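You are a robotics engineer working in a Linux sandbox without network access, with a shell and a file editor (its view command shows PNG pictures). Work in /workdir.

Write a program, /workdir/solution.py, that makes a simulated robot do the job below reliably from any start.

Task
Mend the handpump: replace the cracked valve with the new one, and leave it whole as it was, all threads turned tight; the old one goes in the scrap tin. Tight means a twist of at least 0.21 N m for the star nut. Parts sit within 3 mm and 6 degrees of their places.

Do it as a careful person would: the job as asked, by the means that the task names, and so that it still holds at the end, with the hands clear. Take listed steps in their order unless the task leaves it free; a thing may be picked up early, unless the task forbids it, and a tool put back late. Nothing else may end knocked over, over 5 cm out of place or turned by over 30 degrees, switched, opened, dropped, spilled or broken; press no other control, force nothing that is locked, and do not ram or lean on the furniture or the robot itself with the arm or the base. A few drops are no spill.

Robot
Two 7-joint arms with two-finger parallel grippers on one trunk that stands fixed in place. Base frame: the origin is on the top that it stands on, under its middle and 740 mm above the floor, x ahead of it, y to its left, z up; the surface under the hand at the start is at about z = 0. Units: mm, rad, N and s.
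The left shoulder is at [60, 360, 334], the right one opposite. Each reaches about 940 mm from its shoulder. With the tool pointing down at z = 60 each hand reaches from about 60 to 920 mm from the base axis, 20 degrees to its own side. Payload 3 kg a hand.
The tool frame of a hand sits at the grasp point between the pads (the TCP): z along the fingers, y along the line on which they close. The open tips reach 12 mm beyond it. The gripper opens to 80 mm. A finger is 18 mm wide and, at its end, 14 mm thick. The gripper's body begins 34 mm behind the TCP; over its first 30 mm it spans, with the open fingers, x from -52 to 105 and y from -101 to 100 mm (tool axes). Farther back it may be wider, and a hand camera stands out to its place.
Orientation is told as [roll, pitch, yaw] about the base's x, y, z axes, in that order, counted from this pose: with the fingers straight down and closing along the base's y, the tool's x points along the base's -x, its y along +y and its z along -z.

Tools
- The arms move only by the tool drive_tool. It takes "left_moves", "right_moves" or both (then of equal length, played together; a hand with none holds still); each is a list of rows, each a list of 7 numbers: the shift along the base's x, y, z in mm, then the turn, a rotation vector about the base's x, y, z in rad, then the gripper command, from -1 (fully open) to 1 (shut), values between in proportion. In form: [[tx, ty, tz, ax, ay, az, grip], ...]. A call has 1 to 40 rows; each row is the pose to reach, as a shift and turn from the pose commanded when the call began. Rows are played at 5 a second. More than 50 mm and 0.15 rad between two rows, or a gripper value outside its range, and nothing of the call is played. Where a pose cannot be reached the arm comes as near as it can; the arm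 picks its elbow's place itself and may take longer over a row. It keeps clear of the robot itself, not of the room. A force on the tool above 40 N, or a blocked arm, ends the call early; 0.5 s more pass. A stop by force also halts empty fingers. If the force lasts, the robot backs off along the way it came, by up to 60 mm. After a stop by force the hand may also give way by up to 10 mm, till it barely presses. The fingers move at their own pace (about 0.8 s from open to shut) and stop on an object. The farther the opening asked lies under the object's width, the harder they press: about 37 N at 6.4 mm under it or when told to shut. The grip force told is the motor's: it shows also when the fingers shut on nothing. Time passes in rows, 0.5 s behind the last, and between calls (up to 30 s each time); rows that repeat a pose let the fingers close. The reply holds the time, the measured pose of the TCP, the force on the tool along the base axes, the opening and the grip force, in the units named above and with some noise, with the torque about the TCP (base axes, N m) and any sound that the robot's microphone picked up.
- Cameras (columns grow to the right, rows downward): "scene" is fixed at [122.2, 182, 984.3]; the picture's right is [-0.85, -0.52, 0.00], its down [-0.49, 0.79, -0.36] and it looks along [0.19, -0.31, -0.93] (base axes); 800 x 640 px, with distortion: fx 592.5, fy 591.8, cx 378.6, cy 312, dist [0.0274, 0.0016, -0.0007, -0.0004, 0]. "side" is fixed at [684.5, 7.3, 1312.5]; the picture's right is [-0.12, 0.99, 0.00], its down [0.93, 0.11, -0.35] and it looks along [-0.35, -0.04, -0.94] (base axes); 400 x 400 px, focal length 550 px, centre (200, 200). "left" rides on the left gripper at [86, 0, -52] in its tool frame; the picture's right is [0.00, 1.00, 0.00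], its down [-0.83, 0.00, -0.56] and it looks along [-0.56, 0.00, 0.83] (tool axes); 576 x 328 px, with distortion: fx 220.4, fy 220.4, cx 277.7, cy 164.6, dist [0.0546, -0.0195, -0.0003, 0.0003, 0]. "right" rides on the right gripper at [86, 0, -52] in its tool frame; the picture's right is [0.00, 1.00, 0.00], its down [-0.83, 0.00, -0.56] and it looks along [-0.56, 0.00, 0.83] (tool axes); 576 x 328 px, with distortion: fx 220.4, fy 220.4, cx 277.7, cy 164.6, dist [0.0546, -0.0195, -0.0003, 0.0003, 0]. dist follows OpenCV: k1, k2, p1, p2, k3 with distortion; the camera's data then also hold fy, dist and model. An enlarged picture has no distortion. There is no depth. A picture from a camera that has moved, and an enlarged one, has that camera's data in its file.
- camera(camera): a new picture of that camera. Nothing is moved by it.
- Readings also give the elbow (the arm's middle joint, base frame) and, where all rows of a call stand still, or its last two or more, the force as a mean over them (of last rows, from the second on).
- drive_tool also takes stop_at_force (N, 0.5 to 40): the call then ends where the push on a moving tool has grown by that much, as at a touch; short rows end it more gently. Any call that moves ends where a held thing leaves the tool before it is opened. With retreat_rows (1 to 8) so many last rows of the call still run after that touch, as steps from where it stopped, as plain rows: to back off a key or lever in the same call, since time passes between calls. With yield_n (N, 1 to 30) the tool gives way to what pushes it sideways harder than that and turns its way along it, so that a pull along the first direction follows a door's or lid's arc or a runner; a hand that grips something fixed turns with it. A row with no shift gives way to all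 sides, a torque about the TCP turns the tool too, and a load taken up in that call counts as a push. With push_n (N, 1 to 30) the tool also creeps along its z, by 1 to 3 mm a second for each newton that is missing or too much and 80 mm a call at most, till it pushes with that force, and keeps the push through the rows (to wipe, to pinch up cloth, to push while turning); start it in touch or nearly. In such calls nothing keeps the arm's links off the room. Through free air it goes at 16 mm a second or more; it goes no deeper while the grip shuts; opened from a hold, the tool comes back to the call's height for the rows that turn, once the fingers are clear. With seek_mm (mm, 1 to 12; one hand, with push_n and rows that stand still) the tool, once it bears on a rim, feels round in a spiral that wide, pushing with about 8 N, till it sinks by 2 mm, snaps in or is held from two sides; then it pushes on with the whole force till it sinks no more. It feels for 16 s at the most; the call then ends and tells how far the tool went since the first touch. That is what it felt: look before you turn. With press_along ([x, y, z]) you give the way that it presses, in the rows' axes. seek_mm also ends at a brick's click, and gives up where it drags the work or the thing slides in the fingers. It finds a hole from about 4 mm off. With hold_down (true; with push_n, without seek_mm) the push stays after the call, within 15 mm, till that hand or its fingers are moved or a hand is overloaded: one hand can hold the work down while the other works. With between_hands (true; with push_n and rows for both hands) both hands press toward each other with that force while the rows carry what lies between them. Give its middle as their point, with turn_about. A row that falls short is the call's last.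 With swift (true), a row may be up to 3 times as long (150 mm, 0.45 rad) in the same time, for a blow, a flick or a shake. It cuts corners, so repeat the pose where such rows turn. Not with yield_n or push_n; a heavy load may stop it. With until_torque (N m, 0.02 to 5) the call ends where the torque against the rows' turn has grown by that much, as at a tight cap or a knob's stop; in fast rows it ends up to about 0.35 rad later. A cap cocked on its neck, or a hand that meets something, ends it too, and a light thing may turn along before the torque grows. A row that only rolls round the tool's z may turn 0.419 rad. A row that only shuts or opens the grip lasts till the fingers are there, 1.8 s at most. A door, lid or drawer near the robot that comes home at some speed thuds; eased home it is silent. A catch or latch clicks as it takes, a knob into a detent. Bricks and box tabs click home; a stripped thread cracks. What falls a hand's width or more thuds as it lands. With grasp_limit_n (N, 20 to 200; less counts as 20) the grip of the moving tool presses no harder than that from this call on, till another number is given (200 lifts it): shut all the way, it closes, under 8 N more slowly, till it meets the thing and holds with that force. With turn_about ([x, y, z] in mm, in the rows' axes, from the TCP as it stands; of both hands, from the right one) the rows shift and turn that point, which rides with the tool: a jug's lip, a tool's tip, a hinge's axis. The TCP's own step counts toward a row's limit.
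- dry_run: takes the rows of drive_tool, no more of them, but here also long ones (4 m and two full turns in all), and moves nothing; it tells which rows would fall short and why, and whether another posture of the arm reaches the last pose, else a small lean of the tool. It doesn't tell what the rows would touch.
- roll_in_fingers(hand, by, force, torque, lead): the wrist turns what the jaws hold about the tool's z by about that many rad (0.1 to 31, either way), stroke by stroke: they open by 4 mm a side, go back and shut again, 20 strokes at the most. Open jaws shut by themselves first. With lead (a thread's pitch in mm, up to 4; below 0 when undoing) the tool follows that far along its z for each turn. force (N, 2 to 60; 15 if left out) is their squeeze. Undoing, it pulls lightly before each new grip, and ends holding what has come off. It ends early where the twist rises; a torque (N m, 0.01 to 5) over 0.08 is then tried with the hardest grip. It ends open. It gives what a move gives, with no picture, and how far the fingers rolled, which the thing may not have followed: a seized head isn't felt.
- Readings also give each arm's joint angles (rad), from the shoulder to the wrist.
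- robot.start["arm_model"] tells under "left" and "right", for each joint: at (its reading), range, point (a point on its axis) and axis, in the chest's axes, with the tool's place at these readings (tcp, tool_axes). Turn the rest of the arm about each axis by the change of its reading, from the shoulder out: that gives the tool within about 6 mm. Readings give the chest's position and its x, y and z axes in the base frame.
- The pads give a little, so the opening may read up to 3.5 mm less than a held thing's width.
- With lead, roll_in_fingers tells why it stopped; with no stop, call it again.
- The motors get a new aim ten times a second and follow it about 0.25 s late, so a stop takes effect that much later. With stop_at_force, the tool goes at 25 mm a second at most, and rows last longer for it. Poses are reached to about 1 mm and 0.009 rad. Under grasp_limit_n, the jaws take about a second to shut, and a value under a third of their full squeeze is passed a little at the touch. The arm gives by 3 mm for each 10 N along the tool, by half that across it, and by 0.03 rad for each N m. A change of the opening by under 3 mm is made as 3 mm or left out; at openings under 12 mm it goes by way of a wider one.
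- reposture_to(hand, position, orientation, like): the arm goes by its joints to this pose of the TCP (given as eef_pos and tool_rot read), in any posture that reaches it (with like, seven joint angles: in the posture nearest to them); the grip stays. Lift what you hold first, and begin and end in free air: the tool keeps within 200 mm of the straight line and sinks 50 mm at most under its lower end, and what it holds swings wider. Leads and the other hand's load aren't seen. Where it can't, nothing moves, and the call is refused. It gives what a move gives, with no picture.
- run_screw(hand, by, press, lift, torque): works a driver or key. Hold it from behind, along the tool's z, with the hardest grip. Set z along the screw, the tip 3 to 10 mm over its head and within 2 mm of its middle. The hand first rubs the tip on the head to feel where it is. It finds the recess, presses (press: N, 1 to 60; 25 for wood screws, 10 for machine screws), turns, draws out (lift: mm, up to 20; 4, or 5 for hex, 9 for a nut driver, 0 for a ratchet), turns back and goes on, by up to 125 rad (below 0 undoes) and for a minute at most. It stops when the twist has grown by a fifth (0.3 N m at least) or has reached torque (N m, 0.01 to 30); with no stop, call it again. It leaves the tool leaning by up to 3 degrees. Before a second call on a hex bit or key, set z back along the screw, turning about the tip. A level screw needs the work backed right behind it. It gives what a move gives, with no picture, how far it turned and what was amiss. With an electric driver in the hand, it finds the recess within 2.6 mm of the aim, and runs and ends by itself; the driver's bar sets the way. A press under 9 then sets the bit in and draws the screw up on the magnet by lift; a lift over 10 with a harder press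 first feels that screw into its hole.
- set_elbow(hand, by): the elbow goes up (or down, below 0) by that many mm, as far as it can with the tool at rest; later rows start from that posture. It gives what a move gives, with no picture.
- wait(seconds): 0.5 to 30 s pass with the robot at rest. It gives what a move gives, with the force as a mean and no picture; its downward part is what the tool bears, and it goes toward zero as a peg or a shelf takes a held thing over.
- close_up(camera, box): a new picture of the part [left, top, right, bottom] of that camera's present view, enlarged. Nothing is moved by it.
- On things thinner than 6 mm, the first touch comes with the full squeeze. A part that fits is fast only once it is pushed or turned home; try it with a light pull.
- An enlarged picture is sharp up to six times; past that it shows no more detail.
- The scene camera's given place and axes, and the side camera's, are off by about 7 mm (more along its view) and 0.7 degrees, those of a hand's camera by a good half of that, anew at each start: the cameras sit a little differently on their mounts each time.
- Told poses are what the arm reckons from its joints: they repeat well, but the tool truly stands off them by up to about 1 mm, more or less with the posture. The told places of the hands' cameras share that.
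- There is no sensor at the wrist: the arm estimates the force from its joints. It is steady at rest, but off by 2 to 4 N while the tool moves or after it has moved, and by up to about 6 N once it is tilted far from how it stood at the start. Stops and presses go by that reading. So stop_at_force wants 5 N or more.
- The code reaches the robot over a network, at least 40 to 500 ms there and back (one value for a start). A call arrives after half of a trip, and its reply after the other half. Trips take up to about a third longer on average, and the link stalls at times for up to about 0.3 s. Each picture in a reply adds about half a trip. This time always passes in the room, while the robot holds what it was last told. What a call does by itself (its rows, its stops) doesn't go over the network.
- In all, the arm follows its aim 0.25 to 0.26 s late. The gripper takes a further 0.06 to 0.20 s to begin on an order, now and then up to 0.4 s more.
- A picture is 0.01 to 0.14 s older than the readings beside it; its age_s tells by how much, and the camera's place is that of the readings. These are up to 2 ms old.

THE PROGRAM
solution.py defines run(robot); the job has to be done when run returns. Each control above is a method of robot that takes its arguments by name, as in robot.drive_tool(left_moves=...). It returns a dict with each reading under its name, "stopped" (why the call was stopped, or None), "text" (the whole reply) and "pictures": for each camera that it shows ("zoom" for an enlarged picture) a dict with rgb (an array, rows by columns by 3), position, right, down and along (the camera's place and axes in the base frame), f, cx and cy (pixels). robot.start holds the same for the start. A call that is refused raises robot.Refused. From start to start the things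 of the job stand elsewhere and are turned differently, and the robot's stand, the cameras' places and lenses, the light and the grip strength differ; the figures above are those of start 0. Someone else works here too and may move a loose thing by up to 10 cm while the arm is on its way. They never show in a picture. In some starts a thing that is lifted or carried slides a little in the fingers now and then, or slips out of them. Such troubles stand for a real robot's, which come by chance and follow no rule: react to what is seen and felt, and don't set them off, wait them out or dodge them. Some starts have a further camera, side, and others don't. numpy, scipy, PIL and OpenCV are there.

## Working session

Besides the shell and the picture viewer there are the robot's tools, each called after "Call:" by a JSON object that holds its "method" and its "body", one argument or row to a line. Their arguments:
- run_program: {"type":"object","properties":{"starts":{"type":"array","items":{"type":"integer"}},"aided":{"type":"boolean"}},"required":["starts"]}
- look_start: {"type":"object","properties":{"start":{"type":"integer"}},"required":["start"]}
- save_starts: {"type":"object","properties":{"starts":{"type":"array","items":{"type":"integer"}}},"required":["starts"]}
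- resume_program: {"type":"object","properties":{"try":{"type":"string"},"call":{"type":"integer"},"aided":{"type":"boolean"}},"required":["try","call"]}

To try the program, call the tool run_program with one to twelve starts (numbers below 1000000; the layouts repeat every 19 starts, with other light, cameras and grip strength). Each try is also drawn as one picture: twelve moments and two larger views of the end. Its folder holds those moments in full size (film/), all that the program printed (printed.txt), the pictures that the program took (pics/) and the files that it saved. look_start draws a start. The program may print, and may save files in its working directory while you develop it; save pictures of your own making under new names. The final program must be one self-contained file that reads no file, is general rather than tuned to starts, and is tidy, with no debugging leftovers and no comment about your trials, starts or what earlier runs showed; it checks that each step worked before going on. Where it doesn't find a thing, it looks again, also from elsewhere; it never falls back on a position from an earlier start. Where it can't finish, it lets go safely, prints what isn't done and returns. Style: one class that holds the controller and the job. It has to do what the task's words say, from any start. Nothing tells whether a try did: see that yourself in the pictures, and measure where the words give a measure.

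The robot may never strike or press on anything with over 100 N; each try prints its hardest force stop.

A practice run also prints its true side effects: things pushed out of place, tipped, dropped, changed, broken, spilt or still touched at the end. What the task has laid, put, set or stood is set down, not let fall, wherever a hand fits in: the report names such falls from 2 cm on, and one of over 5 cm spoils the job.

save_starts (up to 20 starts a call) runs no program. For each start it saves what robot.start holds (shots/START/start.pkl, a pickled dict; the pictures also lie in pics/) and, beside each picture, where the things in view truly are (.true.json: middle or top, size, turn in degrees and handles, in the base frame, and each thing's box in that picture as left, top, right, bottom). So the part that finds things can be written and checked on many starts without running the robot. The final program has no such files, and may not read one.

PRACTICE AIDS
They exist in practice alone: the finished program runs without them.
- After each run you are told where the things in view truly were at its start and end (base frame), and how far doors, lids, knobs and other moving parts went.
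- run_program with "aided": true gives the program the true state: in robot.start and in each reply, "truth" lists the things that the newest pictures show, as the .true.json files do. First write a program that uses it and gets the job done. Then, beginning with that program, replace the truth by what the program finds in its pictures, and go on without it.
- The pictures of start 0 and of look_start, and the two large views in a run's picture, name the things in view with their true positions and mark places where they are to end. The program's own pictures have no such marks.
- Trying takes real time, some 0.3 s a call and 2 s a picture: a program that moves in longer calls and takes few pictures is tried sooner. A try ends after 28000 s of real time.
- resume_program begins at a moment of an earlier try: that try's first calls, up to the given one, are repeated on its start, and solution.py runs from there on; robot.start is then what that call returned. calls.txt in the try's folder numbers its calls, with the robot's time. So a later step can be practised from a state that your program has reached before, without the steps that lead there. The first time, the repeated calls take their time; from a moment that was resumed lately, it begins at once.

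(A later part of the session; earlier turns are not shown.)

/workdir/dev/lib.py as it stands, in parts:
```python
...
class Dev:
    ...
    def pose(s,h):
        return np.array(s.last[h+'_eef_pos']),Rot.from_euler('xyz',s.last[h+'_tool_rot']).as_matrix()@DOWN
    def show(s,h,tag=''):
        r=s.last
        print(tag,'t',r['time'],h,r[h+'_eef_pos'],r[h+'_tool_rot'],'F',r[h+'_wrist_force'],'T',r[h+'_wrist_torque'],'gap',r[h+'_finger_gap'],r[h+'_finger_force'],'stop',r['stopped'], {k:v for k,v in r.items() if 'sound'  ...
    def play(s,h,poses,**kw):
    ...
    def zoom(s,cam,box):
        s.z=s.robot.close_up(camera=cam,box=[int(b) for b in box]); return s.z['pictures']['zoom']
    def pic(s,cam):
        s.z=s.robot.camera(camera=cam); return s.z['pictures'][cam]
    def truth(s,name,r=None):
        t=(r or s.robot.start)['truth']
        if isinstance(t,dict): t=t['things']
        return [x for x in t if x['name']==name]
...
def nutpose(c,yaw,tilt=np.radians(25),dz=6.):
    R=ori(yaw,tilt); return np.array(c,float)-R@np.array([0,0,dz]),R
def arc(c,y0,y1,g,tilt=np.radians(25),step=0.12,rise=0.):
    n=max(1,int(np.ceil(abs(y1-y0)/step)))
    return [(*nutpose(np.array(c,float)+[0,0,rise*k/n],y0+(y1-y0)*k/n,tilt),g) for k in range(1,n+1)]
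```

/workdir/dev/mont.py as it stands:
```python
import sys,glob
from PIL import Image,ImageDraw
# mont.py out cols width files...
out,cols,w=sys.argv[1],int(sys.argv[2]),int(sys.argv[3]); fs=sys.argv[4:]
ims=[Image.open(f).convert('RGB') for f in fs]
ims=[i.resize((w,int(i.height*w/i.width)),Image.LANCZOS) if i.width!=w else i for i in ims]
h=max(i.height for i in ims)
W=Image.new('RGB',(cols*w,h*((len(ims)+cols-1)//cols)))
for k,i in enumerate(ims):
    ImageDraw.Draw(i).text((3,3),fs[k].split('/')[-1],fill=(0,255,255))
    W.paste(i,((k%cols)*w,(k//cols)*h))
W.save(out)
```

Call:
{"method": "run_program", "body": {
  "starts": [5],
  "aided": true
}}

```text
start 5: the program ran to its end; ended at 137 s after 67 calls; force stops 0; side effects: none; picture: runs/004_start5/film.png
truly, at the start (base frame, mm): new valve middle [284.0, 216.0, 11.0], turned -25.0 degrees; pump barrel middle [308.0, 0.0, 122.0], turned -90.0 degrees; star nut middle [328.0, 72.0, 72.0], turned -90.0 degrees; star nut middle [328.0, -72.0, 72.0], turned -90.0 degrees; pump scrap top [379.0, -169.0, 4.0], turned -66.0 degrees; leaflet middle [578.0, -112.0, 133.0], turned -93.0 degrees; scrap tin middle [379.0, -169.0, 15.0], turned -66.0 degrees; clay pot middle [628.0, -560.0, 43.0], turned -90.0 degrees
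truly, at the end (base frame, mm): new valve middle [284.0, 216.0, 11.0], turned -25.0 degrees; pump barrel middle [308.0, 0.0, 122.0], turned -90.0 degrees; star nut middle [328.0, 72.0, 74.0], turned -90.0 degrees; star nut middle [328.0, -72.0, 72.0], turned -90.0 degrees; pump scrap top [379.0, -169.0, 4.0], turned -66.0 degrees; scrap tin middle [379.0, -169.0, 15.0], turned -66.0 degrees; leaflet middle [578.0, -112.0, 133.0], turned -93.0 degrees; clay pot middle [628.0, -560.0, 43.0], turned -90.0 degrees
.1] gap 29.8 33.1 stop None {}
pull t 96.1 left [327.4, 74.5, 81.1] [0.0, -0.436, -1.309] F [-0.5, 0.8, -7.7] T [0.29, -0.24, -0.06] gap 29.8 32.8 stop None {}
back t 99.2 left [329.7, 74.4, 80.8] [-0.002, -0.436, -2.36] F [-0.4, 1.0, 0.0] T [-0.07, -0.04, -0.03] gap 39.8 0.0 stop None {}
grip t 100.9 left [329.9, 74.1, 80.9] [-0.002, -0.436, -2.358] F [0.7, 0.0, 0.4] T [-0.08, -0.07, -0.07] gap 29.8 32.9 stop None {}
turned t 103.6 left [327.5, 74.6, 81.0] [0.0, -0.436, -1.309] F [0.0, -0.1, 0.3] T [0.22, -0.09, 0.12] gap 29.8 32.9 stop None {}
pull t 105.2 left [327.5, 74.6, 81.0] [0.0, -0.436, -1.311] F [-1.9, 3.1, -6.0] T [0.02, -0.07, 0.11] gap 29.8 32.9 stop None {}
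back t 108.3 left [329.4, 73.8, 80.9] [-0.002, -0.437, -2.361] F [-0.1, 1.4, -0.4] T [-0.04, 0.06, 0.0] gap 39.8 0.1 stop None {}
[([328.0, 72.0, 74.0], 90.0, 0), ([328.0, -72.0, 72.0], -90.0, 0)]
grip t 110.6 left [330.0, 73.8, 80.8] [0.0, -0.436, -2.356] F [-0.2, 0.6, 0.4] T [0.01, -0.01, -0.06] gap 29.8 33.1 stop None {}
turned t 113.3 left [327.6, 74.6, 81.1] [0.0, -0.436, -1.307] F [0.4, 2.3, 1.0] T [-0.16, 0.08, -0.15] gap 29.8 32.9 stop None {}
pull t 114.8 left [327.6, 74.6, 81.1] [0.0, -0.436, -1.309] F [0.3, 3.7, -7.2] T [-0.02, -0.07, -0.09] gap 29.8 33.1 stop None {}
back t 117.9 left [329.9, 73.6, 80.5] [-0.002, -0.438, -2.356] F [0.4, 1.1, 0.3] T [0.09, -0.08, 0.06] gap 39.8 0.0 stop None {}
grip t 119.7 left [330.0, 73.6, 80.5] [-0.002, -0.438, -2.353] F [0.6, 0.2, 0.7] T [0.15, -0.06, 0.03] gap 29.8 32.8 stop None {}
turned t 122.4 left [327.5, 74.7, 80.9] [0.0, -0.438, -1.307] F [0.8, 0.4, 0.1] T [0.16, -0.07, -0.07] gap 29.8 33.3 stop None {}
pull t 123.9 left [327.5, 74.7, 80.9] [-0.002, -0.438, -1.309] F [-0.4, 1.1, -8.2] T [0.17, -0.08, -0.03] gap 29.8 33.2 stop None {}
back t 127.1 left [329.7, 74.4, 80.5] [0.0, -0.438, -2.36] F [0.3, 1.0, 0.6] T [-0.11, -0.06, -0.14] gap 39.8 0.1 stop None {}
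grip t 128.8 left [330.0, 73.9, 80.5] [0.0, -0.436, -2.358] F [2.8, -0.1, 0.2] T [-0.18, -0.04, -0.14] gap 29.8 33.0 stop None {}
turned t 131.5 left [327.5, 74.6, 81.0] [0.0, -0.437, -1.309] F [0.8, 0.6, -0.1] T [0.06, -0.06, 0.01] gap 29.8 32.8 stop None {}
pull t 133.0 left [327.5, 74.6, 81.1] [0.0, -0.437, -1.309] F [-1.1, 1.7, -7.5] T [0.03, -0.06, 0.01] gap 29.8 33.4 stop None {}
back t 136.2 left [329.9, 74.0, 80.5] [0.0, -0.438, -2.361] F [-0.1, 1.2, 0.4] T [0.03, -0.16, 0.05] gap 39.8 0.0 stop None {}
[([328.0, 72.0, 74.0], -90.0, 0), ([328.0, -72.0, 72.0], -90.0, 0)]
```

```bash
cd /workdir; head -52 runs/004_start5/printed.txt; grep '^\[(' runs/004_start5/printed.txt; python3 dev/mont.py pics/a.png 3 576 $(ls runs/004_start5/pics/*.png | grep -v 000_)
```

```text
 t 9.2 left [329.8, 73.7, 120.7] [0.0, -0.435, -2.358] F [0.4, 1.3, 0.7] T [-0.1, 0.03, -0.01] gap 43.9 0.1 stop None {}
[1.122, 0.037, -0.398, 2.669, 0.817, 0.637, -2.347] [127.2, 295.0, 647.0]
 t 11.5 left [329.8, 74.0, 81.3] [0.0, -0.435, -2.358] F [-0.4, 0.4, 0.4] T [-0.1, -0.01, -0.06] gap 43.9 0.0 stop None {}
grip t 14.7 left [330.0, 73.7, 81.4] [0.0, -0.435, -2.358] F [0.7, -1.5, 0.2] T [-0.27, 0.16, -0.02] gap 29.7 32.7 stop None {}
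 part t 16.8 left [329.9, 73.8, 81.4] [0.0, -0.434, -2.325] F [0.0, 0.3, 0.3] T [-0.48, -0.27, 0.2] gap 29.7 33.3 stop None {}
 part t 18.4 left [329.9, 73.8, 81.4] [0.0, -0.435, -2.288] F [0.3, 0.1, 0.3] T [-0.34, -0.18, 0.07] gap 29.7 32.6 stop None {}
 part t 19.9 left [329.8, 73.9, 81.4] [0.002, -0.435, -2.253] F [1.3, -0.1, 1.1] T [0.44, 0.41, -0.24] gap 29.7 32.6 stop None {}
 part t 21.4 left [329.7, 74.0, 81.4] [0.002, -0.435, -2.218] F [-0.1, 1.5, 2.1] T [0.34, 0.17, -0.07] gap 29.7 33.5 stop None {}
 part t 22.9 left [329.6, 74.0, 81.4] [0.0, -0.434, -2.178] F [-0.8, 0.2, 1.6] T [0.32, -0.13, -0.06] gap 29.7 33.2 stop None {}
 part t 24.6 left [329.6, 74.1, 81.4] [0.0, -0.433, -2.148] F [0.4, -0.5, 0.2] T [-0.08, 0.32, -0.23] gap 29.7 33.0 stop None {}
turned t 26.9 left [327.4, 74.4, 81.6] [0.0, -0.433, -1.305] F [1.0, 0.4, 4.0] T [0.22, -0.01, 0.05] gap 29.7 33.0 stop None {}
time: 26.9
left_eef_pos: [327.4, 74.4, 81.6]
left_tool_rot: [0.0, -0.433, -1.305]
left_wrist_force: [1.0, 0.4, 4.0]
left_wrist_torque: [0.22, -0.01, 0.05]
left_finger_gap: 29.7
left_finger_force: 33.0
left_joint angles: [1.243, 0.175, -0.297, 2.651, 1.995, 0.213, -2.309]
left_elbow: [125.1, 241.9, 631.9]
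right_eef_pos: [653.7, -225.3, 306.2]
right_tool_rot: [0.0, 0.0, 0.0]
right_wrist_force: [-0.2, -0.9, 0.4]
right_wrist_torque: [0.08, 0.08, 0.02]
right_finger_gap: 80.0
right_finger_force: 0.1
right_joint angles: [0.131, 0.206, 0.099, 1.871, -0.024, 1.068, 0.239]
right_elbow: [203.1, -333.1, 627.1]
left joints allow a turn about the tool's z of: [1.396, -5.585]
chest position: [-0.0, -0.1, 334.1]
chest axes: [[1.0, 0.0, 0.0], [0.0, 1.0, 0.0], [0.0, 0.0, 1.0]]
pull t 29.5 left [327.4, 74.4, 81.6] [0.0, -0.431, -1.311] F [-0.2, 0.0, -6.1] T [0.41, -0.05, -0.02] gap 29.7 33.0 stop None {}
back t 32.7 left [329.7, 73.6, 80.4] [-0.004, -0.435, -2.356] F [-1.4, 1.2, 0.4] T [0.04, -0.19, -0.11] gap 39.8 0.1 stop None {}
grip t 34.6 left [329.7, 73.5, 80.5] [-0.004, -0.435, -2.355] F [-1.4, 1.1, 0.6] T [0.07, -0.2, -0.11] gap 29.8 32.5 stop None {}
turned t 37.3 left [327.5, 74.2, 80.8] [-0.004, -0.435, -1.306] F [3.4, -3.1, 0.8] T [0.34, -0.03, -0.19] gap 29.8 32.8 stop None {}
pull t 38.8 left [327.5, 74.2, 80.8] [-0.004, -0.435, -1.311] F [-0.8, 2.0, -5.6] T [0.14, 0.04, -0.15] gap 29.8 33.2 stop None {}
back t 42.0 left [330.1, 74.2, 80.5] [-0.005, -0.436, -2.358] F [0.0, 0.9, 0.5] T [0.02, 0.02, 0.04] gap 39.8 0.1 stop None {}
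grip t 43.9 left [330.2, 74.0, 80.5] [-0.005, -0.436, -2.356] F [0.2, 0.4, 0.4] T [0.02, 0.01, 0.04] gap 29.8 32.8 stop None {}
turned t 46.5 left [327.3, 74.4, 80.6] [-0.006, -0.436, -1.306] F [-0.1, 1.5, 0.5] T [-0.12, -0.09, 0.07] gap 29.8 32.6 stop None {}
pull t 48.1 left [327.3, 74.4, 80.6] [-0.005, -0.436, -1.307] F [-1.0, 3.4, -7.1] T [-0.2, -0.06, 0.09] gap 29.8 32.9 stop None {}
back t 51.3 left [329.9, 74.5, 80.6] [0.004, -0.438, -2.36] F [-0.2, 0.2, -1.2] T [0.04, 0.19, 0.03] gap 39.8 0.2 stop None {}
[([328.0, 72.0, 73.0], 90.0, 0), ([328.0, -72.0, 72.0], -90.0, 0)]
grip t 53.8 left [330.1, 74.1, 80.7] [0.003, -0.438, -2.356] F [1.4, -0.4, -1.1] T [-0.03, 0.16, 0.03] gap 29.8 32.9 stop None {}
turned t 56.6 left [327.4, 74.7, 81.0] [0.003, -0.438, -1.309] F [-0.4, 2.5, 1.4] T [0.15, -0.02, 0.08] gap 29.8 32.9 stop None {}
pull t 58.0 left [327.4, 74.7, 81.0] [0.003, -0.438, -1.311] F [-2.3, 1.4, -7.4] T [0.23, -0.04, 0.01] gap 29.8 33.3 stop None {}
back t 61.4 left [329.6, 73.8, 80.7] [0.0, -0.438, -2.358] F [-1.4, 0.6, 1.5] T [-0.15, -0.05, 0.04] gap 39.8 0.1 stop None {}
grip t 63.1 left [329.7, 73.6, 80.8] [0.001, -0.438, -2.354] F [-1.0, 0.1, 1.6] T [-0.14, -0.03, 0.05] gap 29.8 32.7 stop None {}
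turned t 65.9 left [327.5, 74.1, 80.7] [0.002, -0.438, -1.312] F [1.6, 1.3, 1.6] T [0.15, 0.13, 0.06] gap 29.8 32.9 stop None {}
pull t 67.4 left [327.5, 74.1, 80.7] [0.002, -0.44, -1.312] F [-0.6, 0.5, -7.8] T [0.28, 0.05, 0.0] gap 29.8 33.1 stop None {}
back t 70.7 left [329.4, 73.8, 80.7] [0.0, -0.438, -2.358] F [-1.2, 1.5, -0.6] T [-0.11, 0.01, -0.09] gap 39.8 0.0 stop None {}
grip t 72.5 left [329.7, 73.6, 80.6] [0.0, -0.436, -2.356] F [0.7, 0.2, 0.1] T [-0.04, 0.01, -0.07] gap 29.8 32.7 stop None {}
turned t 75.2 left [327.6, 74.3, 80.7] [0.0, -0.438, -1.309] F [0.6, 0.9, 0.1] T [0.11, -0.01, 0.03] gap 29.8 32.6 stop None {}
[([328.0, 72.0, 73.0], 90.0, 0), ([328.0, -72.0, 72.0], -90.0, 0)]
[([328.0, 72.0, 73.0], -90.0, 0), ([328.0, -72.0, 72.0], -90.0, 0)]
[([328.0, 72.0, 74.0], 90.0, 0), ([328.0, -72.0, 72.0], -90.0, 0)]
[([328.0, 72.0, 74.0], -90.0, 0), ([328.0, -72.0, 72.0], -90.0, 0)]
```

View /workdir/pics/a.png

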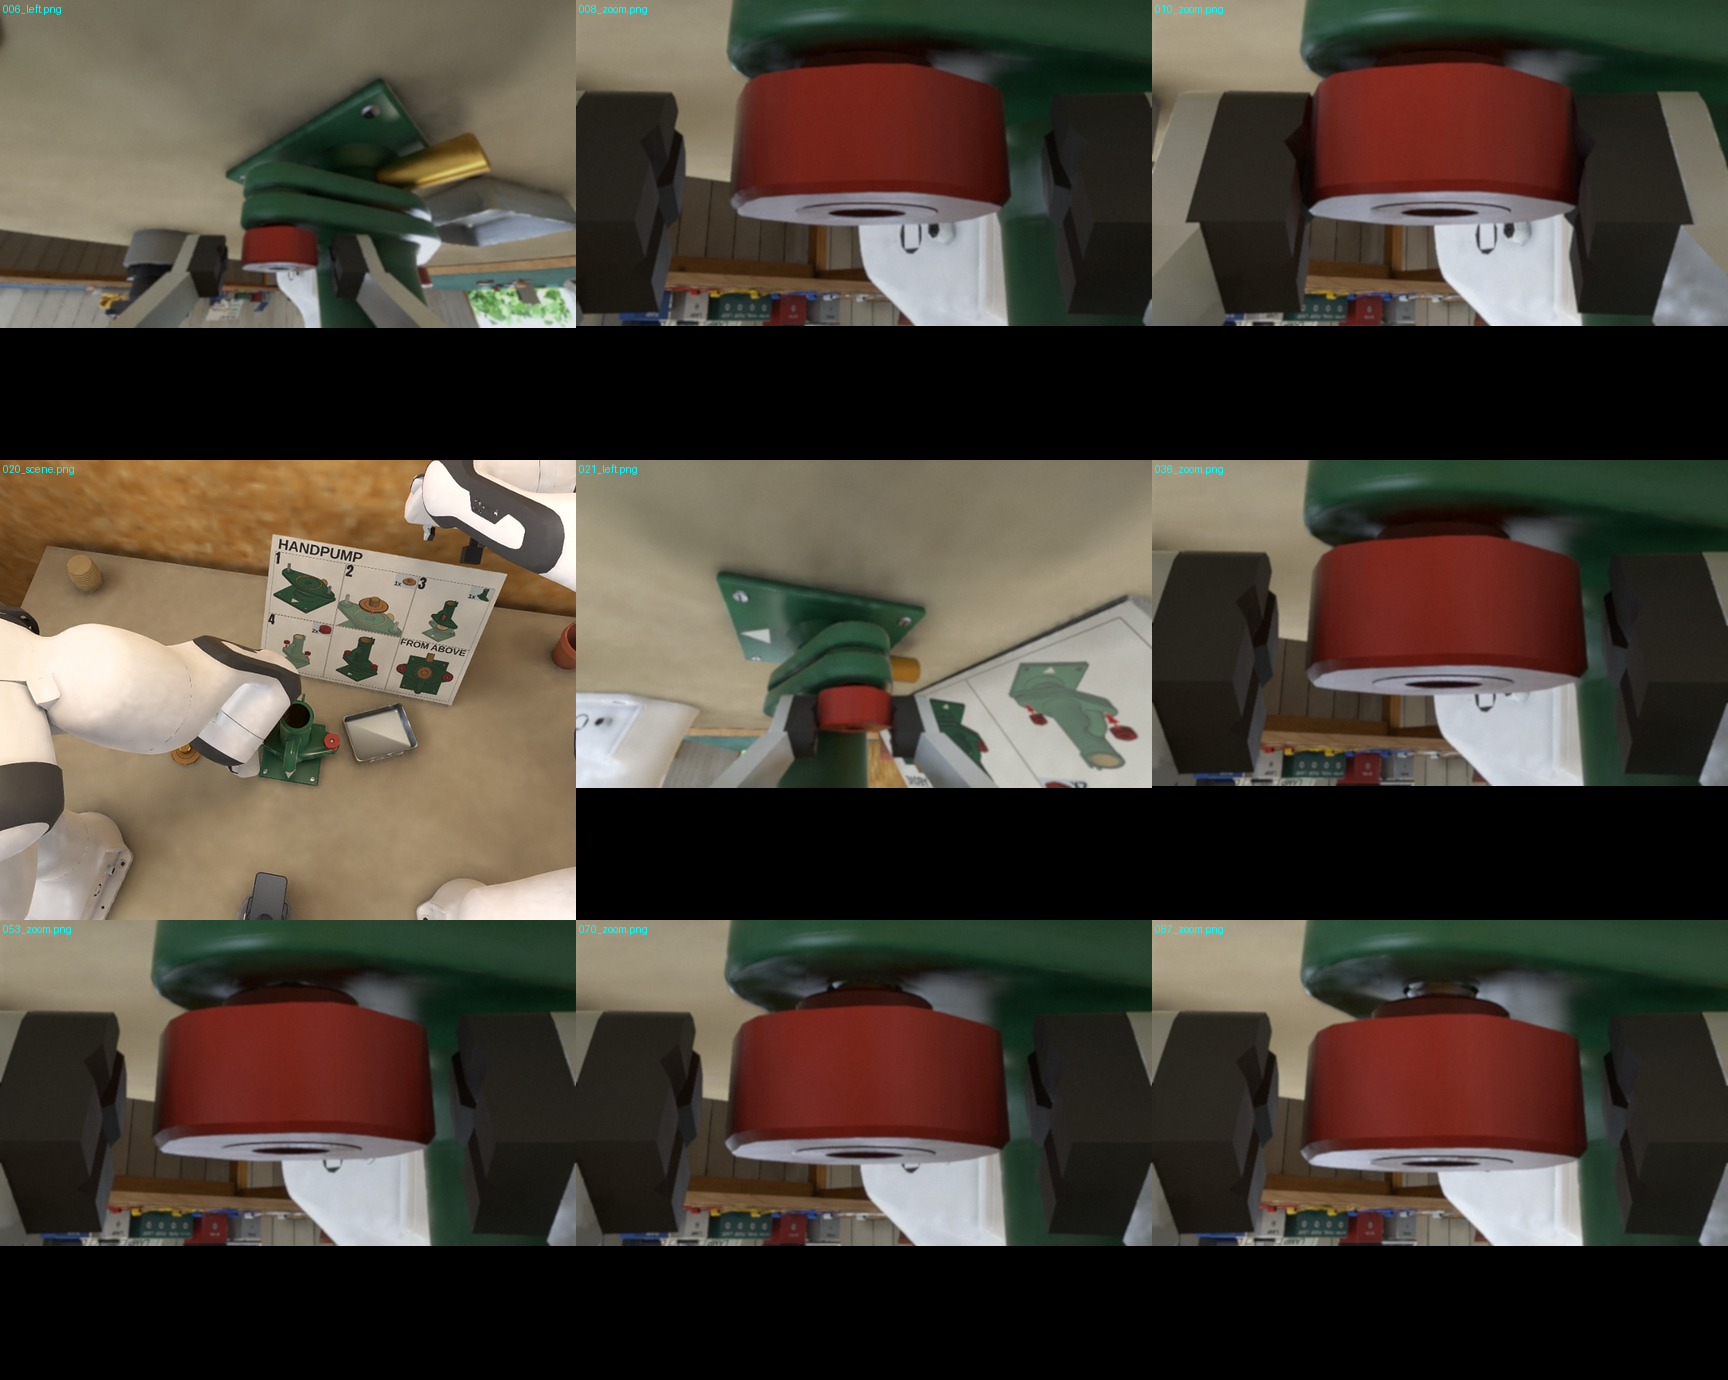

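```bash
cd /workdir; tail -4 runs/004_start5/calls.txt; cat > dev/e3.py <<'E'
def run(robot):
    d=Dev(robot); pi=np.pi; rad=np.radians; h='left'
    c=np.array([328,72,75.5]); y0=-pi/2-rad(45); y1=-pi/2+rad(15)
    d.cmd[h]=nutpose(c,y0); op=0.
    box=[200,205,360,295]
    c[2]+=2
    d.play(h,[(*nutpose(c,y0),op)])
    for k in range(12,100):
        pre=[] if k==12 else [(*nutpose(c,y1),1),(*nutpose(c,y1),op)]+arc(c,y1,y0,op,step=0.149)
        ok=d.play(h,pre+[(*nutpose(c,y0),op),(*nutpose(c,y0),1)]+arc(c,y0,y1,1,step=0.149)+[(*nutpose(c+[0,0,2.5],y1),1)]*3)
        d.show(h,'k%d dz %.1f'%(k+1,d.pose(h)[0][2]-nutpose(c,y1)[0][2]))
        if 'sound' in d.last['text'] or not ok: print(d.last['text'])
        free=d.pose(h)[0][2]-nutpose(c,y1)[0][2]>1.6 and d.last[h+'_wrist_force'][2]>-3.5
        if k%6==5 or free: d.zoom(h,box); print([ (t['centre'],t['yaw'],t['tilt']) for t in d.truth('star nut',d.z)])
        if not ok or free: break
        c[2]+=1.2/6
    d.play(h,[(*nutpose(c+[0,0,z],y1),1) for z in (4,6,8,10,10)],stop_at_force=8); d.show(h,'up')
    d.zoom(h,box); d.pic(h); print([ (t['centre'],t['yaw'],t['tilt']) for t in d.truth('star nut',d.z)]); print(c)
E
cat dev/lib.py dev/e3.py > solution.py
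```

```text
64 131.5 s drive_tool
65 133.0 s drive_tool
66 136.2 s drive_tool
67 136.6 s close_up
```

Call:
{"method": "resume_program", "body": {
  "try": "004_start5",
  "call": 67,
  "aided": true
}}

```text
start 5: the program ran to its end; ended at 299 s after 34 calls; force stops 0; side effects: pump nut0 is still touched; picture: runs/005_start5/film.png
truly, at the start (base frame, mm): new valve middle [284.0, 216.0, 11.0], turned -25.0 degrees; pump barrel middle [308.0, 0.0, 122.0], turned -90.0 degrees; star nut middle [328.0, 72.0, 72.0], turned -90.0 degrees; star nut middle [328.0, -72.0, 72.0], turned -90.0 degrees; pump scrap top [379.0, -169.0, 4.0], turned -66.0 degrees; leaflet middle [578.0, -112.0, 133.0], turned -93.0 degrees; scrap tin middle [379.0, -169.0, 15.0], turned -66.0 degrees; clay pot middle [628.0, -560.0, 43.0], turned -90.0 degrees
truly, at the end (base frame, mm): new valve middle [284.0, 216.0, 11.0], turned -25.0 degrees; pump barrel middle [308.0, 0.0, 122.0], turned -90.0 degrees; star nut middle [328.0, 72.0, 90.0], turned -24.0 degrees; star nut middle [328.0, -72.0, 72.0], turned -90.0 degrees; pump scrap top [379.0, -169.0, 4.0], turned -66.0 degrees; scrap tin middle [379.0, -169.0, 15.0], turned -66.0 degrees; leaflet middle [578.0, -112.0, 133.0], turned -93.0 degrees; clay pot middle [628.0, -560.0, 43.0], turned -90.0 degrees
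 -0.436, -1.311] F [-1.1, 2.4, -10.0] T [-0.1, -0.11, 0.12] gap 30.0 32.8 stop None {}
k24 dz 0.4 t 211.1 left [327.4, 74.5, 85.5] [-0.002, -0.436, -1.309] F [-0.2, 2.5, -7.3] T [-0.05, 0.04, -0.03] gap 29.8 32.8 stop None {}
[([328.0, 72.0, 77.0], -87.0, 0), ([328.0, -72.0, 72.0], -90.0, 0)]
k25 dz -0.1 t 218.2 left [327.5, 74.1, 85.2] [0.0, -0.435, -1.309] F [-1.9, 2.6, -10.6] T [0.09, -0.08, -0.11] gap 30.0 33.6 stop None {}
k26 dz 0.6 t 224.3 left [327.3, 74.4, 86.1] [-0.002, -0.438, -1.307] F [-0.5, 1.0, -7.6] T [0.04, -0.11, 0.14] gap 29.8 32.9 stop None {}
k27 dz 0.7 t 230.6 left [327.2, 75.0, 86.4] [-0.002, -0.44, -1.307] F [-1.2, 1.7, -7.3] T [0.03, -0.12, -0.1] gap 29.8 32.5 stop None {}
k28 dz 0.4 t 237.0 left [327.2, 74.7, 86.3] [-0.003, -0.436, -1.307] F [-0.8, 1.4, -7.9] T [0.07, -0.16, 0.0] gap 29.8 32.7 stop None {}
k29 dz 0.7 t 243.1 left [327.2, 74.8, 86.8] [-0.002, -0.433, -1.305] F [-0.3, 0.6, -6.6] T [0.28, -0.04, 0.06] gap 29.8 32.9 stop None {}
k30 dz -0.0 t 249.7 left [327.2, 74.5, 86.3] [-0.002, -0.437, -1.307] F [0.0, 1.2, -8.8] T [0.06, -0.13, 0.02] gap 30.0 32.9 stop None {}
[([328.0, 72.0, 78.0], -87.0, 0), ([328.0, -72.0, 72.0], -90.0, 0)]
k31 dz 0.1 t 256.7 left [327.2, 74.7, 86.6] [-0.002, -0.437, -1.307] F [0.0, 2.2, -7.2] T [0.13, 0.03, -0.13] gap 30.0 32.8 stop None {}
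k32 dz -0.0 t 263.1 left [327.2, 74.7, 86.7] [-0.003, -0.436, -1.306] F [-0.7, 0.7, -7.1] T [0.18, -0.06, 0.12] gap 29.8 32.8 stop None {}
k33 dz 0.2 t 269.4 left [327.4, 74.1, 87.1] [-0.004, -0.433, -1.309] F [0.2, 2.9, -7.0] T [0.02, 0.11, -0.01] gap 29.8 32.8 stop None {}
k34 dz 0.4 t 275.6 left [327.3, 74.6, 87.5] [-0.003, -0.435, -1.304] F [0.4, 1.4, -7.9] T [0.17, 0.09, 0.06] gap 29.8 33.3 stop None {}
k35 dz 0.3 t 281.9 left [327.4, 74.3, 87.6] [-0.003, -0.435, -1.306] F [-0.2, 2.8, -7.3] T [-0.05, 0.01, -0.16] gap 30.0 33.0 stop None {}
k36 dz 0.3 t 288.3 left [327.3, 74.5, 87.8] [-0.005, -0.435, -1.311] F [0.7, 2.5, -6.9] T [-0.16, 0.02, 0.07] gap 30.1 33.0 stop None {}
[([328.0, 72.0, 80.0], -85.0, 0), ([328.0, -72.0, 72.0], -90.0, 0)]
k37 dz 2.2 t 295.2 left [327.3, 74.4, 89.9] [0.002, -0.44, -1.309] F [-0.5, -0.4, -0.4] T [0.14, 0.11, 0.11] gap 30.1 33.2 stop None {}
[([328.0, 72.0, 82.0], -24.0, 0), ([328.0, -72.0, 72.0], -90.0, 0)]
up t 297.8 left [327.5, 74.6, 98.0] [0.002, -0.44, -1.309] F [-1.3, 1.4, -0.9] T [0.0, -0.05, 0.07] gap 30.1 33.3 stop None {}
[([328.0, 72.0, 90.0], -24.0, 0), ([328.0, -72.0, 72.0], -90.0, 0)]
[328.   72.   82.3]
```

```bash
cd /workdir; ls runs; cat runs/005*/printed.txt | cut -c1-170
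```

```text
002_start5
003_start5
004_start5
005_start5
k13 dz 0.1 t 141.6 left [327.3, 74.4, 83.0] [0.0, -0.438, -1.309] F [0.4, 1.2, -7.0] T [0.15, -0.02, -0.01] gap 29.8 33.0 stop None {}
k14 dz 0.3 t 147.9 left [327.2, 74.6, 83.4] [-0.002, -0.436, -1.307] F [-0.2, 0.5, -6.6] T [0.06, 0.02, 0.01] gap 29.8 33.0 stop None {}
k15 dz 0.5 t 154.2 left [327.4, 74.8, 83.8] [-0.005, -0.436, -1.311] F [0.3, 1.0, -7.6] T [0.2, -0.01, 0.06] gap 29.8 33.2 stop None {}
k16 dz 0.7 t 160.5 left [327.4, 74.8, 84.2] [-0.005, -0.438, -1.306] F [0.9, 0.5, -7.0] T [0.24, 0.14, 0.02] gap 29.8 33.0 stop None {}
k17 dz -0.4 t 166.8 left [327.4, 74.6, 83.3] [-0.002, -0.435, -1.309] F [0.5, 0.2, -8.9] T [0.15, -0.11, 0.13] gap 29.8 33.1 stop None {}
k18 dz 0.4 t 173.0 left [327.3, 75.0, 84.3] [-0.003, -0.433, -1.309] F [-0.9, 1.7, -6.0] T [0.09, -0.02, 0.06] gap 29.8 32.4 stop None {}
[([328.0, 72.0, 76.0], -89.0, 0), ([328.0, -72.0, 72.0], -90.0, 0)]
k19 dz 0.5 t 180.0 left [327.2, 74.7, 84.6] [0.002, -0.438, -1.307] F [-0.7, 0.9, -7.0] T [0.2, 0.03, 0.06] gap 29.8 33.0 stop None {}
k20 dz 0.6 t 186.2 left [327.2, 75.0, 84.9] [-0.002, -0.438, -1.309] F [-1.4, 0.6, -7.3] T [0.23, -0.12, 0.05] gap 29.8 33.3 stop None {}
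k21 dz 0.4 t 192.3 left [327.3, 74.3, 84.9] [-0.002, -0.433, -1.307] F [-1.7, 1.9, -8.1] T [0.04, -0.15, 0.02] gap 29.8 33.3 stop None {}
k22 dz -0.1 t 198.5 left [327.3, 74.4, 84.6] [0.0, -0.433, -1.306] F [-1.5, 0.8, -11.0] T [0.29, -0.01, 0.16] gap 30.0 32.3 stop None {}
k23 dz -0.2 t 204.6 left [327.2, 74.7, 84.7] [-0.003, -0.436, -1.311] F [-1.1, 2.4, -10.0] T [-0.1, -0.11, 0.12] gap 30.0 32.8 stop None {}
k24 dz 0.4 t 211.1 left [327.4, 74.5, 85.5] [-0.002, -0.436, -1.309] F [-0.2, 2.5, -7.3] T [-0.05, 0.04, -0.03] gap 29.8 32.8 stop None {}
[([328.0, 72.0, 77.0], -87.0, 0), ([328.0, -72.0, 72.0], -90.0, 0)]
k25 dz -0.1 t 218.2 left [327.5, 74.1, 85.2] [0.0, -0.435, -1.309] F [-1.9, 2.6, -10.6] T [0.09, -0.08, -0.11] gap 30.0 33.6 stop None {}
k26 dz 0.6 t 224.3 left [327.3, 74.4, 86.1] [-0.002, -0.438, -1.307] F [-0.5, 1.0, -7.6] T [0.04, -0.11, 0.14] gap 29.8 32.9 stop None {}
k27 dz 0.7 t 230.6 left [327.2, 75.0, 86.4] [-0.002, -0.44, -1.307] F [-1.2, 1.7, -7.3] T [0.03, -0.12, -0.1] gap 29.8 32.5 stop None {}
k28 dz 0.4 t 237.0 left [327.2, 74.7, 86.3] [-0.003, -0.436, -1.307] F [-0.8, 1.4, -7.9] T [0.07, -0.16, 0.0] gap 29.8 32.7 stop None {}
k29 dz 0.7 t 243.1 left [327.2, 74.8, 86.8] [-0.002, -0.433, -1.305] F [-0.3, 0.6, -6.6] T [0.28, -0.04, 0.06] gap 29.8 32.9 stop None {}
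k30 dz -0.0 t 249.7 left [327.2, 74.5, 86.3] [-0.002, -0.437, -1.307] F [0.0, 1.2, -8.8] T [0.06, -0.13, 0.02] gap 30.0 32.9 stop None {}
[([328.0, 72.0, 78.0], -87.0, 0), ([328.0, -72.0, 72.0], -90.0, 0)]
k31 dz 0.1 t 256.7 left [327.2, 74.7, 86.6] [-0.002, -0.437, -1.307] F [0.0, 2.2, -7.2] T [0.13, 0.03, -0.13] gap 30.0 32.8 stop None {}
k32 dz -0.0 t 263.1 left [327.2, 74.7, 86.7] [-0.003, -0.436, -1.306] F [-0.7, 0.7, -7.1] T [0.18, -0.06, 0.12] gap 29.8 32.8 stop None {}
k33 dz 0.2 t 269.4 left [327.4, 74.1, 87.1] [-0.004, -0.433, -1.309] F [0.2, 2.9, -7.0] T [0.02, 0.11, -0.01] gap 29.8 32.8 stop None {}
k34 dz 0.4 t 275.6 left [327.3, 74.6, 87.5] [-0.003, -0.435, -1.304] F [0.4, 1.4, -7.9] T [0.17, 0.09, 0.06] gap 29.8 33.3 stop None {}
k35 dz 0.3 t 281.9 left [327.4, 74.3, 87.6] [-0.003, -0.435, -1.306] F [-0.2, 2.8, -7.3] T [-0.05, 0.01, -0.16] gap 30.0 33.0 stop None {}
k36 dz 0.3 t 288.3 left [327.3, 74.5, 87.8] [-0.005, -0.435, -1.311] F [0.7, 2.5, -6.9] T [-0.16, 0.02, 0.07] gap 30.1 33.0 stop None {}
[([328.0, 72.0, 80.0], -85.0, 0), ([328.0, -72.0, 72.0], -90.0, 0)]
k37 dz 2.2 t 295.2 left [327.3, 74.4, 89.9] [0.002, -0.44, -1.309] F [-0.5, -0.4, -0.4] T [0.14, 0.11, 0.11] gap 30.1 33.2 stop None {}
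[([328.0, 72.0, 82.0], -24.0, 0), ([328.0, -72.0, 72.0], -90.0, 0)]
up t 297.8 left [327.5, 74.6, 98.0] [0.002, -0.44, -1.309] F [-1.3, 1.4, -0.9] T [0.0, -0.05, 0.07] gap 30.1 33.3 stop None {}
[([328.0, 72.0, 90.0], -24.0, 0), ([328.0, -72.0, 72.0], -90.0, 0)]
[328.   72.   82.3]
```

```bash
cd /workdir; python3 dev/mont.py pics/a.png 3 576 $(ls runs/005_start5/pics/*.png | tail -6); ls -la --time-style=full-iso runs/005_start5 runs/004_start5 runs/003_start5 | grep -v total
```

```text
runs/003_start5:
drwxr-xr-x 4 agent agent   4096 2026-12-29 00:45:03.270644681 +0000 .
drwxr-xr-x 6 agent agent   4096 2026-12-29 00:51:03.098659858 +0000 ..
-rw-r--r-- 1 agent agent    342 1970-01-01 00:00:00.000000000 +0000 calls.txt
drwxr-xr-x 2 agent agent   4096 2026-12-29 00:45:03.266644681 +0000 film
-rw-r--r-- 1 agent agent 995534 1970-01-01 00:00:00.000000000 +0000 film.png
drwxr-xr-x 2 agent agent   4096 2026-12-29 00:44:58.316625517 +0000 pics
-rw-r--r-- 1 agent agent   3289 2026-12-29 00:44:58.322644473 +0000 printed.txt
-rw-r--r-- 1 agent agent   4199 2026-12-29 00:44:35.626643516 +0000 solution.py

runs/004_start5:
drwxr-xr-x 4 agent agent    4096 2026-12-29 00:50:08.438657553 +0000 .
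drwxr-xr-x 6 agent agent    4096 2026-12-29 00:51:03.098659858 +0000 ..
-rw-r--r-- 1 agent agent    1389 1970-01-01 00:00:00.000000000 +0000 calls.txt
drwxr-xr-x 2 agent agent    4096 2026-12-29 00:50:08.430657553 +0000 film
-rw-r--r-- 1 agent agent 1269538 1970-01-01 00:00:00.000000000 +0000 film.png
drwxr-xr-x 2 agent agent    4096 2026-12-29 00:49:56.486226905 +0000 pics
-rw-r--r-- 1 agent agent    8334 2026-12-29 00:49:56.490657049 +0000 printed.txt
-rw-r--r-- 1 agent agent    4294 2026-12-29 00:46:55.116723379 +0000 solution.py

runs/005_start5:
drwxr-xr-x 4 agent agent    4096 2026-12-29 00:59:00.046679975 +0000 .
drwxr-xr-x 6 agent agent    4096 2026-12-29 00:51:03.098659858 +0000 ..
-rw-r--r-- 1 agent agent    2123 1970-01-01 00:00:00.000000000 +0000 calls.txt
drwxr-xr-x 2 agent agent    4096 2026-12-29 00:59:00.034679975 +0000 film
-rw-r--r-- 1 agent agent 1270541 1970-01-01 00:00:00.000000000 +0000 film.png
drwxr-xr-x 2 agent agent    4096 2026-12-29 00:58:33.234521582 +0000 pics
-rw-r--r-- 1 agent agent    3989 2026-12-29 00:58:33.242678845 +0000 printed.txt
-rw-r--r-- 1 agent agent    4137 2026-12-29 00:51:03.102131782 +0000 solution.py
```

View /workdir/pics/a.png

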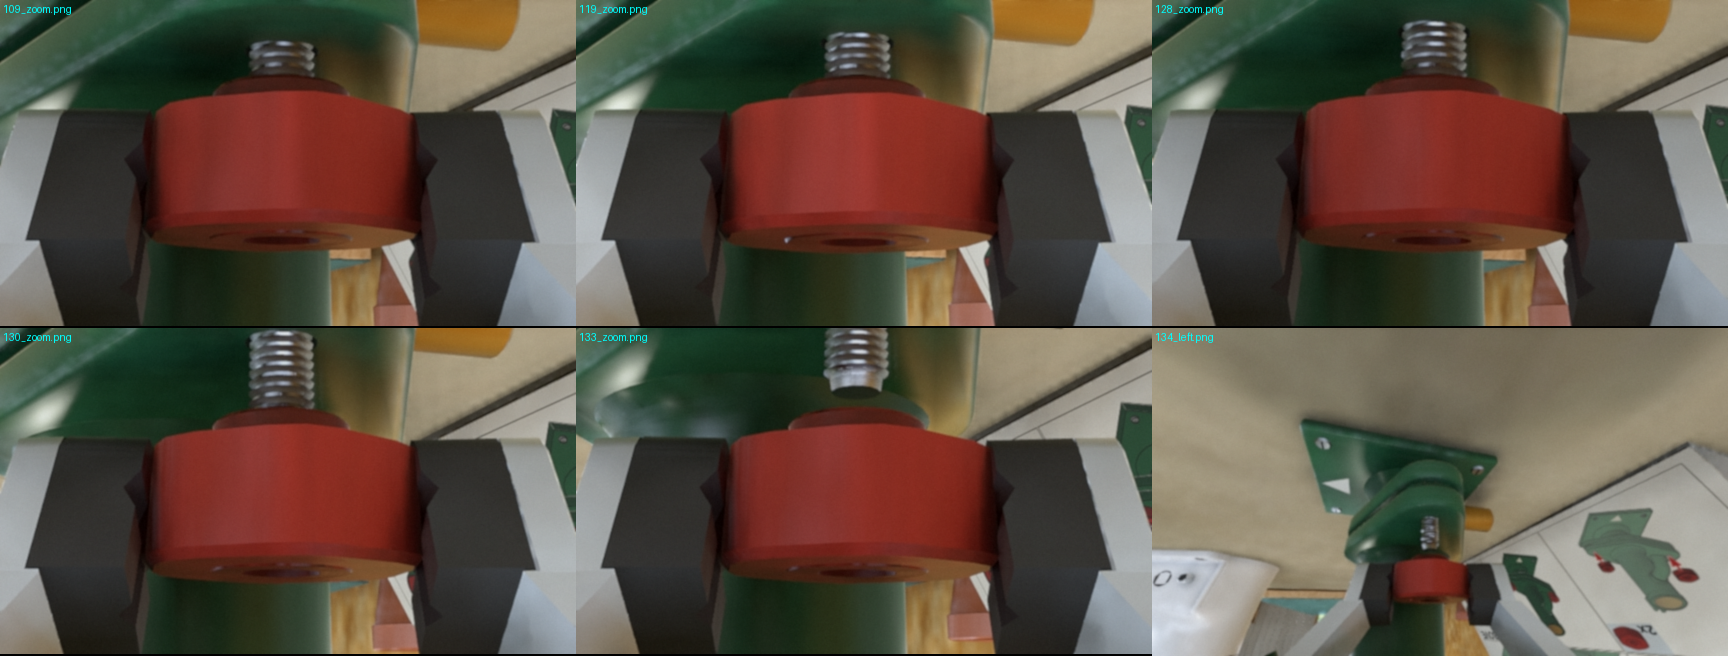

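```bash
cd /workdir; tail -3 runs/005_start5/calls.txt; cat > dev/e4.py <<'E'
def run(robot):
    d=Dev(robot); pi=np.pi; rad=np.radians; h='left'
    c=np.array([328,72,82.3]); y0=-pi/2-rad(45); y1=-pi/2+rad(15)
    d.cmd[h]=nutpose(c+[0,0,10],y1); op=0.05
    box=[200,205,360,295]
    def tr(): 
        d.zoom(h,box); print([ (t['centre'],t['yaw'],t['tilt']) for t in d.truth('star nut',d.z)])
    def tz(): return round(float(d.pose(h)[1][:,2]@d.last[h+'_wrist_torque']),3)
    d.play(h,[(*nutpose(c+[0,0,z],y1),1) for z in (7,4,2,0,-1.5,-1.5,-1.5)]); d.show(h,'down')
    k=0
    for j in range(4):
        pre=[] if j==0 else [(*nutpose(c,y0),1),(*nutpose(c,y0),op)]+arc(c,y0,y1,op,step=0.149)+[(*nutpose(c,y1),op),(*nutpose(c,y1),1)]
        d.play(h,pre+[(*nutpose(c-[0,0,1.5],y1),1)]+arc(c-[0,0,1.5],y1,y0,1,step=0.149)); d.show(h,'turned')
        d.play(h,[(*nutpose(c+[0,0,2.5],y0),1)]*3); d.show(h,'pull')
        if d.last[h+'_wrist_force'][2]<-4: c[2]-=1.25/6; k+=1
    tr()
    while k<34:
        rows=[]
        for j in range(3):
            rows+=[(*nutpose(c,y0),op)]+arc(c,y0,y1,op,step=0.36)+[(*nutpose(c,y1),op),(*nutpose(c,y1),1)]+arc(c,y1,y0,1,step=0.36)
            c[2]-=1.25/6; k+=1
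            rows+=[(*nutpose(c,y0),1)]
        ok=d.play(h,rows,swift=True); d.show(h,'k%d'%k)
        if not ok: print(d.last['text']); return
        if k%6<3: tr()
    tr()
E
cat dev/lib.py dev/e4.py > solution.py
```

```text
99 297.8 s drive_tool
100 298.2 s close_up
101 298.8 s camera
```

Call:
{"method": "resume_program", "body": {
  "try": "005_start5",
  "call": 101,
  "aided": true
}}

```text
start 5: the program ran to its end; ended at 419 s after 26 calls; force stops 0; side effects: pump nut0 is still touched; picture: runs/006_start5/film.png
truly, at the start (base frame, mm): new valve middle [284.0, 216.0, 11.0], turned -25.0 degrees; pump barrel middle [308.0, 0.0, 122.0], turned -90.0 degrees; star nut middle [328.0, 72.0, 72.0], turned -90.0 degrees; star nut middle [328.0, -72.0, 72.0], turned -90.0 degrees; pump scrap top [379.0, -169.0, 4.0], turned -66.0 degrees; leaflet middle [578.0, -112.0, 133.0], turned -93.0 degrees; scrap tin middle [379.0, -169.0, 15.0], turned -66.0 degrees; clay pot middle [628.0, -560.0, 43.0], turned -90.0 degrees
truly, at the end (base frame, mm): new valve middle [284.0, 216.0, 11.0], turned -25.0 degrees; pump barrel middle [308.0, 0.0, 122.0], turned -90.0 degrees; star nut middle [328.0, 72.0, 72.0], turned 86.0 degrees; star nut middle [328.0, -72.0, 72.0], turned -90.0 degrees; pump scrap top [379.0, -169.0, 4.0], turned -66.0 degrees; scrap tin middle [379.0, -169.0, 15.0], turned -66.0 degrees; leaflet middle [578.0, -112.0, 133.0], turned -93.0 degrees; clay pot middle [628.0, -560.0, 43.0], turned -90.0 degrees
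 -2.358] F [-1.2, 1.6, 3.2] T [0.12, 0.22, -0.07] gap 30.1 32.7 stop None {}
pull t 313.1 left [330.1, 74.1, 87.1] [0.0, -0.433, -2.358] F [2.8, -0.4, -9.3] T [0.03, 0.16, -0.09] gap 30.1 33.2 stop None {}
turned t 318.9 left [329.7, 73.8, 87.1] [0.003, -0.436, -2.356] F [-2.2, -1.6, 3.3] T [-0.05, 0.01, -0.01] gap 30.3 32.8 stop None {}
pull t 320.5 left [329.7, 73.8, 87.1] [0.002, -0.435, -2.354] F [1.6, -0.2, -9.2] T [-0.06, -0.05, 0.0] gap 30.1 33.0 stop None {}
turned t 326.6 left [329.6, 73.6, 86.6] [0.003, -0.436, -2.361] F [-2.5, -2.0, 3.2] T [-0.07, -0.17, 0.03] gap 30.3 32.8 stop None {}
pull t 328.2 left [329.6, 73.6, 86.7] [0.002, -0.434, -2.361] F [1.0, -1.3, -9.1] T [-0.1, -0.23, -0.01] gap 30.3 32.9 stop None {}
[([328.0, 72.0, 79.0], 98.0, 0), ([328.0, -72.0, 72.0], -90.0, 0)]
k7 t 337.0 left [330.1, 74.0, 86.8] [-0.005, -0.436, -2.363] F [-1.9, -0.4, 4.0] T [0.03, -0.05, 0.07] gap 30.1 33.5 stop None {}
[([328.0, 72.0, 78.0], -83.0, 0), ([328.0, -72.0, 72.0], -90.0, 0)]
k10 t 346.6 left [329.7, 73.6, 86.1] [-0.005, -0.438, -2.356] F [0.9, 0.3, 0.2] T [0.17, 0.22, 0.01] gap 30.0 33.1 stop None {}
k13 t 355.2 left [330.0, 74.2, 85.3] [-0.005, -0.435, -2.358] F [-1.3, 0.6, 0.5] T [0.23, -0.02, 0.0] gap 29.8 33.0 stop None {}
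[([328.0, 72.0, 77.0], -87.0, 0), ([328.0, -72.0, 72.0], -90.0, 0)]
k16 t 364.6 left [329.7, 73.9, 85.0] [-0.003, -0.435, -2.356] F [-0.3, 1.2, 0.1] T [-0.02, -0.11, -0.06] gap 29.8 32.9 stop None {}
k19 t 373.2 left [330.2, 74.3, 84.0] [-0.005, -0.435, -2.351] F [2.6, 1.5, 0.9] T [0.1, 0.05, -0.17] gap 29.8 32.8 stop None {}
[([328.0, 72.0, 76.0], -87.0, 0), ([328.0, -72.0, 72.0], -90.0, 0)]
k22 t 382.4 left [330.0, 74.3, 83.5] [0.002, -0.431, -2.356] F [3.4, 0.3, -0.1] T [0.01, 0.08, 0.04] gap 29.8 33.1 stop None {}
k25 t 390.9 left [329.5, 73.6, 82.3] [0.004, -0.436, -2.363] F [-0.6, 1.1, -0.1] T [-0.13, 0.04, 0.05] gap 29.8 32.7 stop None {}
[([328.0, 72.0, 74.0], -89.0, 0), ([328.0, -72.0, 72.0], -90.0, 0)]
k28 t 400.2 left [330.5, 74.5, 82.2] [0.002, -0.436, -2.358] F [2.2, 1.8, -0.7] T [-0.06, -0.04, 0.05] gap 29.7 33.5 stop None {}
k31 t 408.9 left [330.0, 73.8, 81.7] [0.002, -0.431, -2.36] F [-0.1, 0.7, -0.2] T [-0.01, -0.3, -0.03] gap 29.8 32.8 stop None {}
[([328.0, 72.0, 73.0], -91.0, 0), ([328.0, -72.0, 72.0], -90.0, 0)]
k34 t 418.2 left [330.1, 73.9, 80.7] [0.0, -0.437, -2.362] F [0.0, 1.4, 1.8] T [-0.01, 0.0, 0.0] gap 30.0 32.6 stop None {}
[([328.0, 72.0, 72.0], 86.0, 0), ([328.0, -72.0, 72.0], -90.0, 0)]
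```

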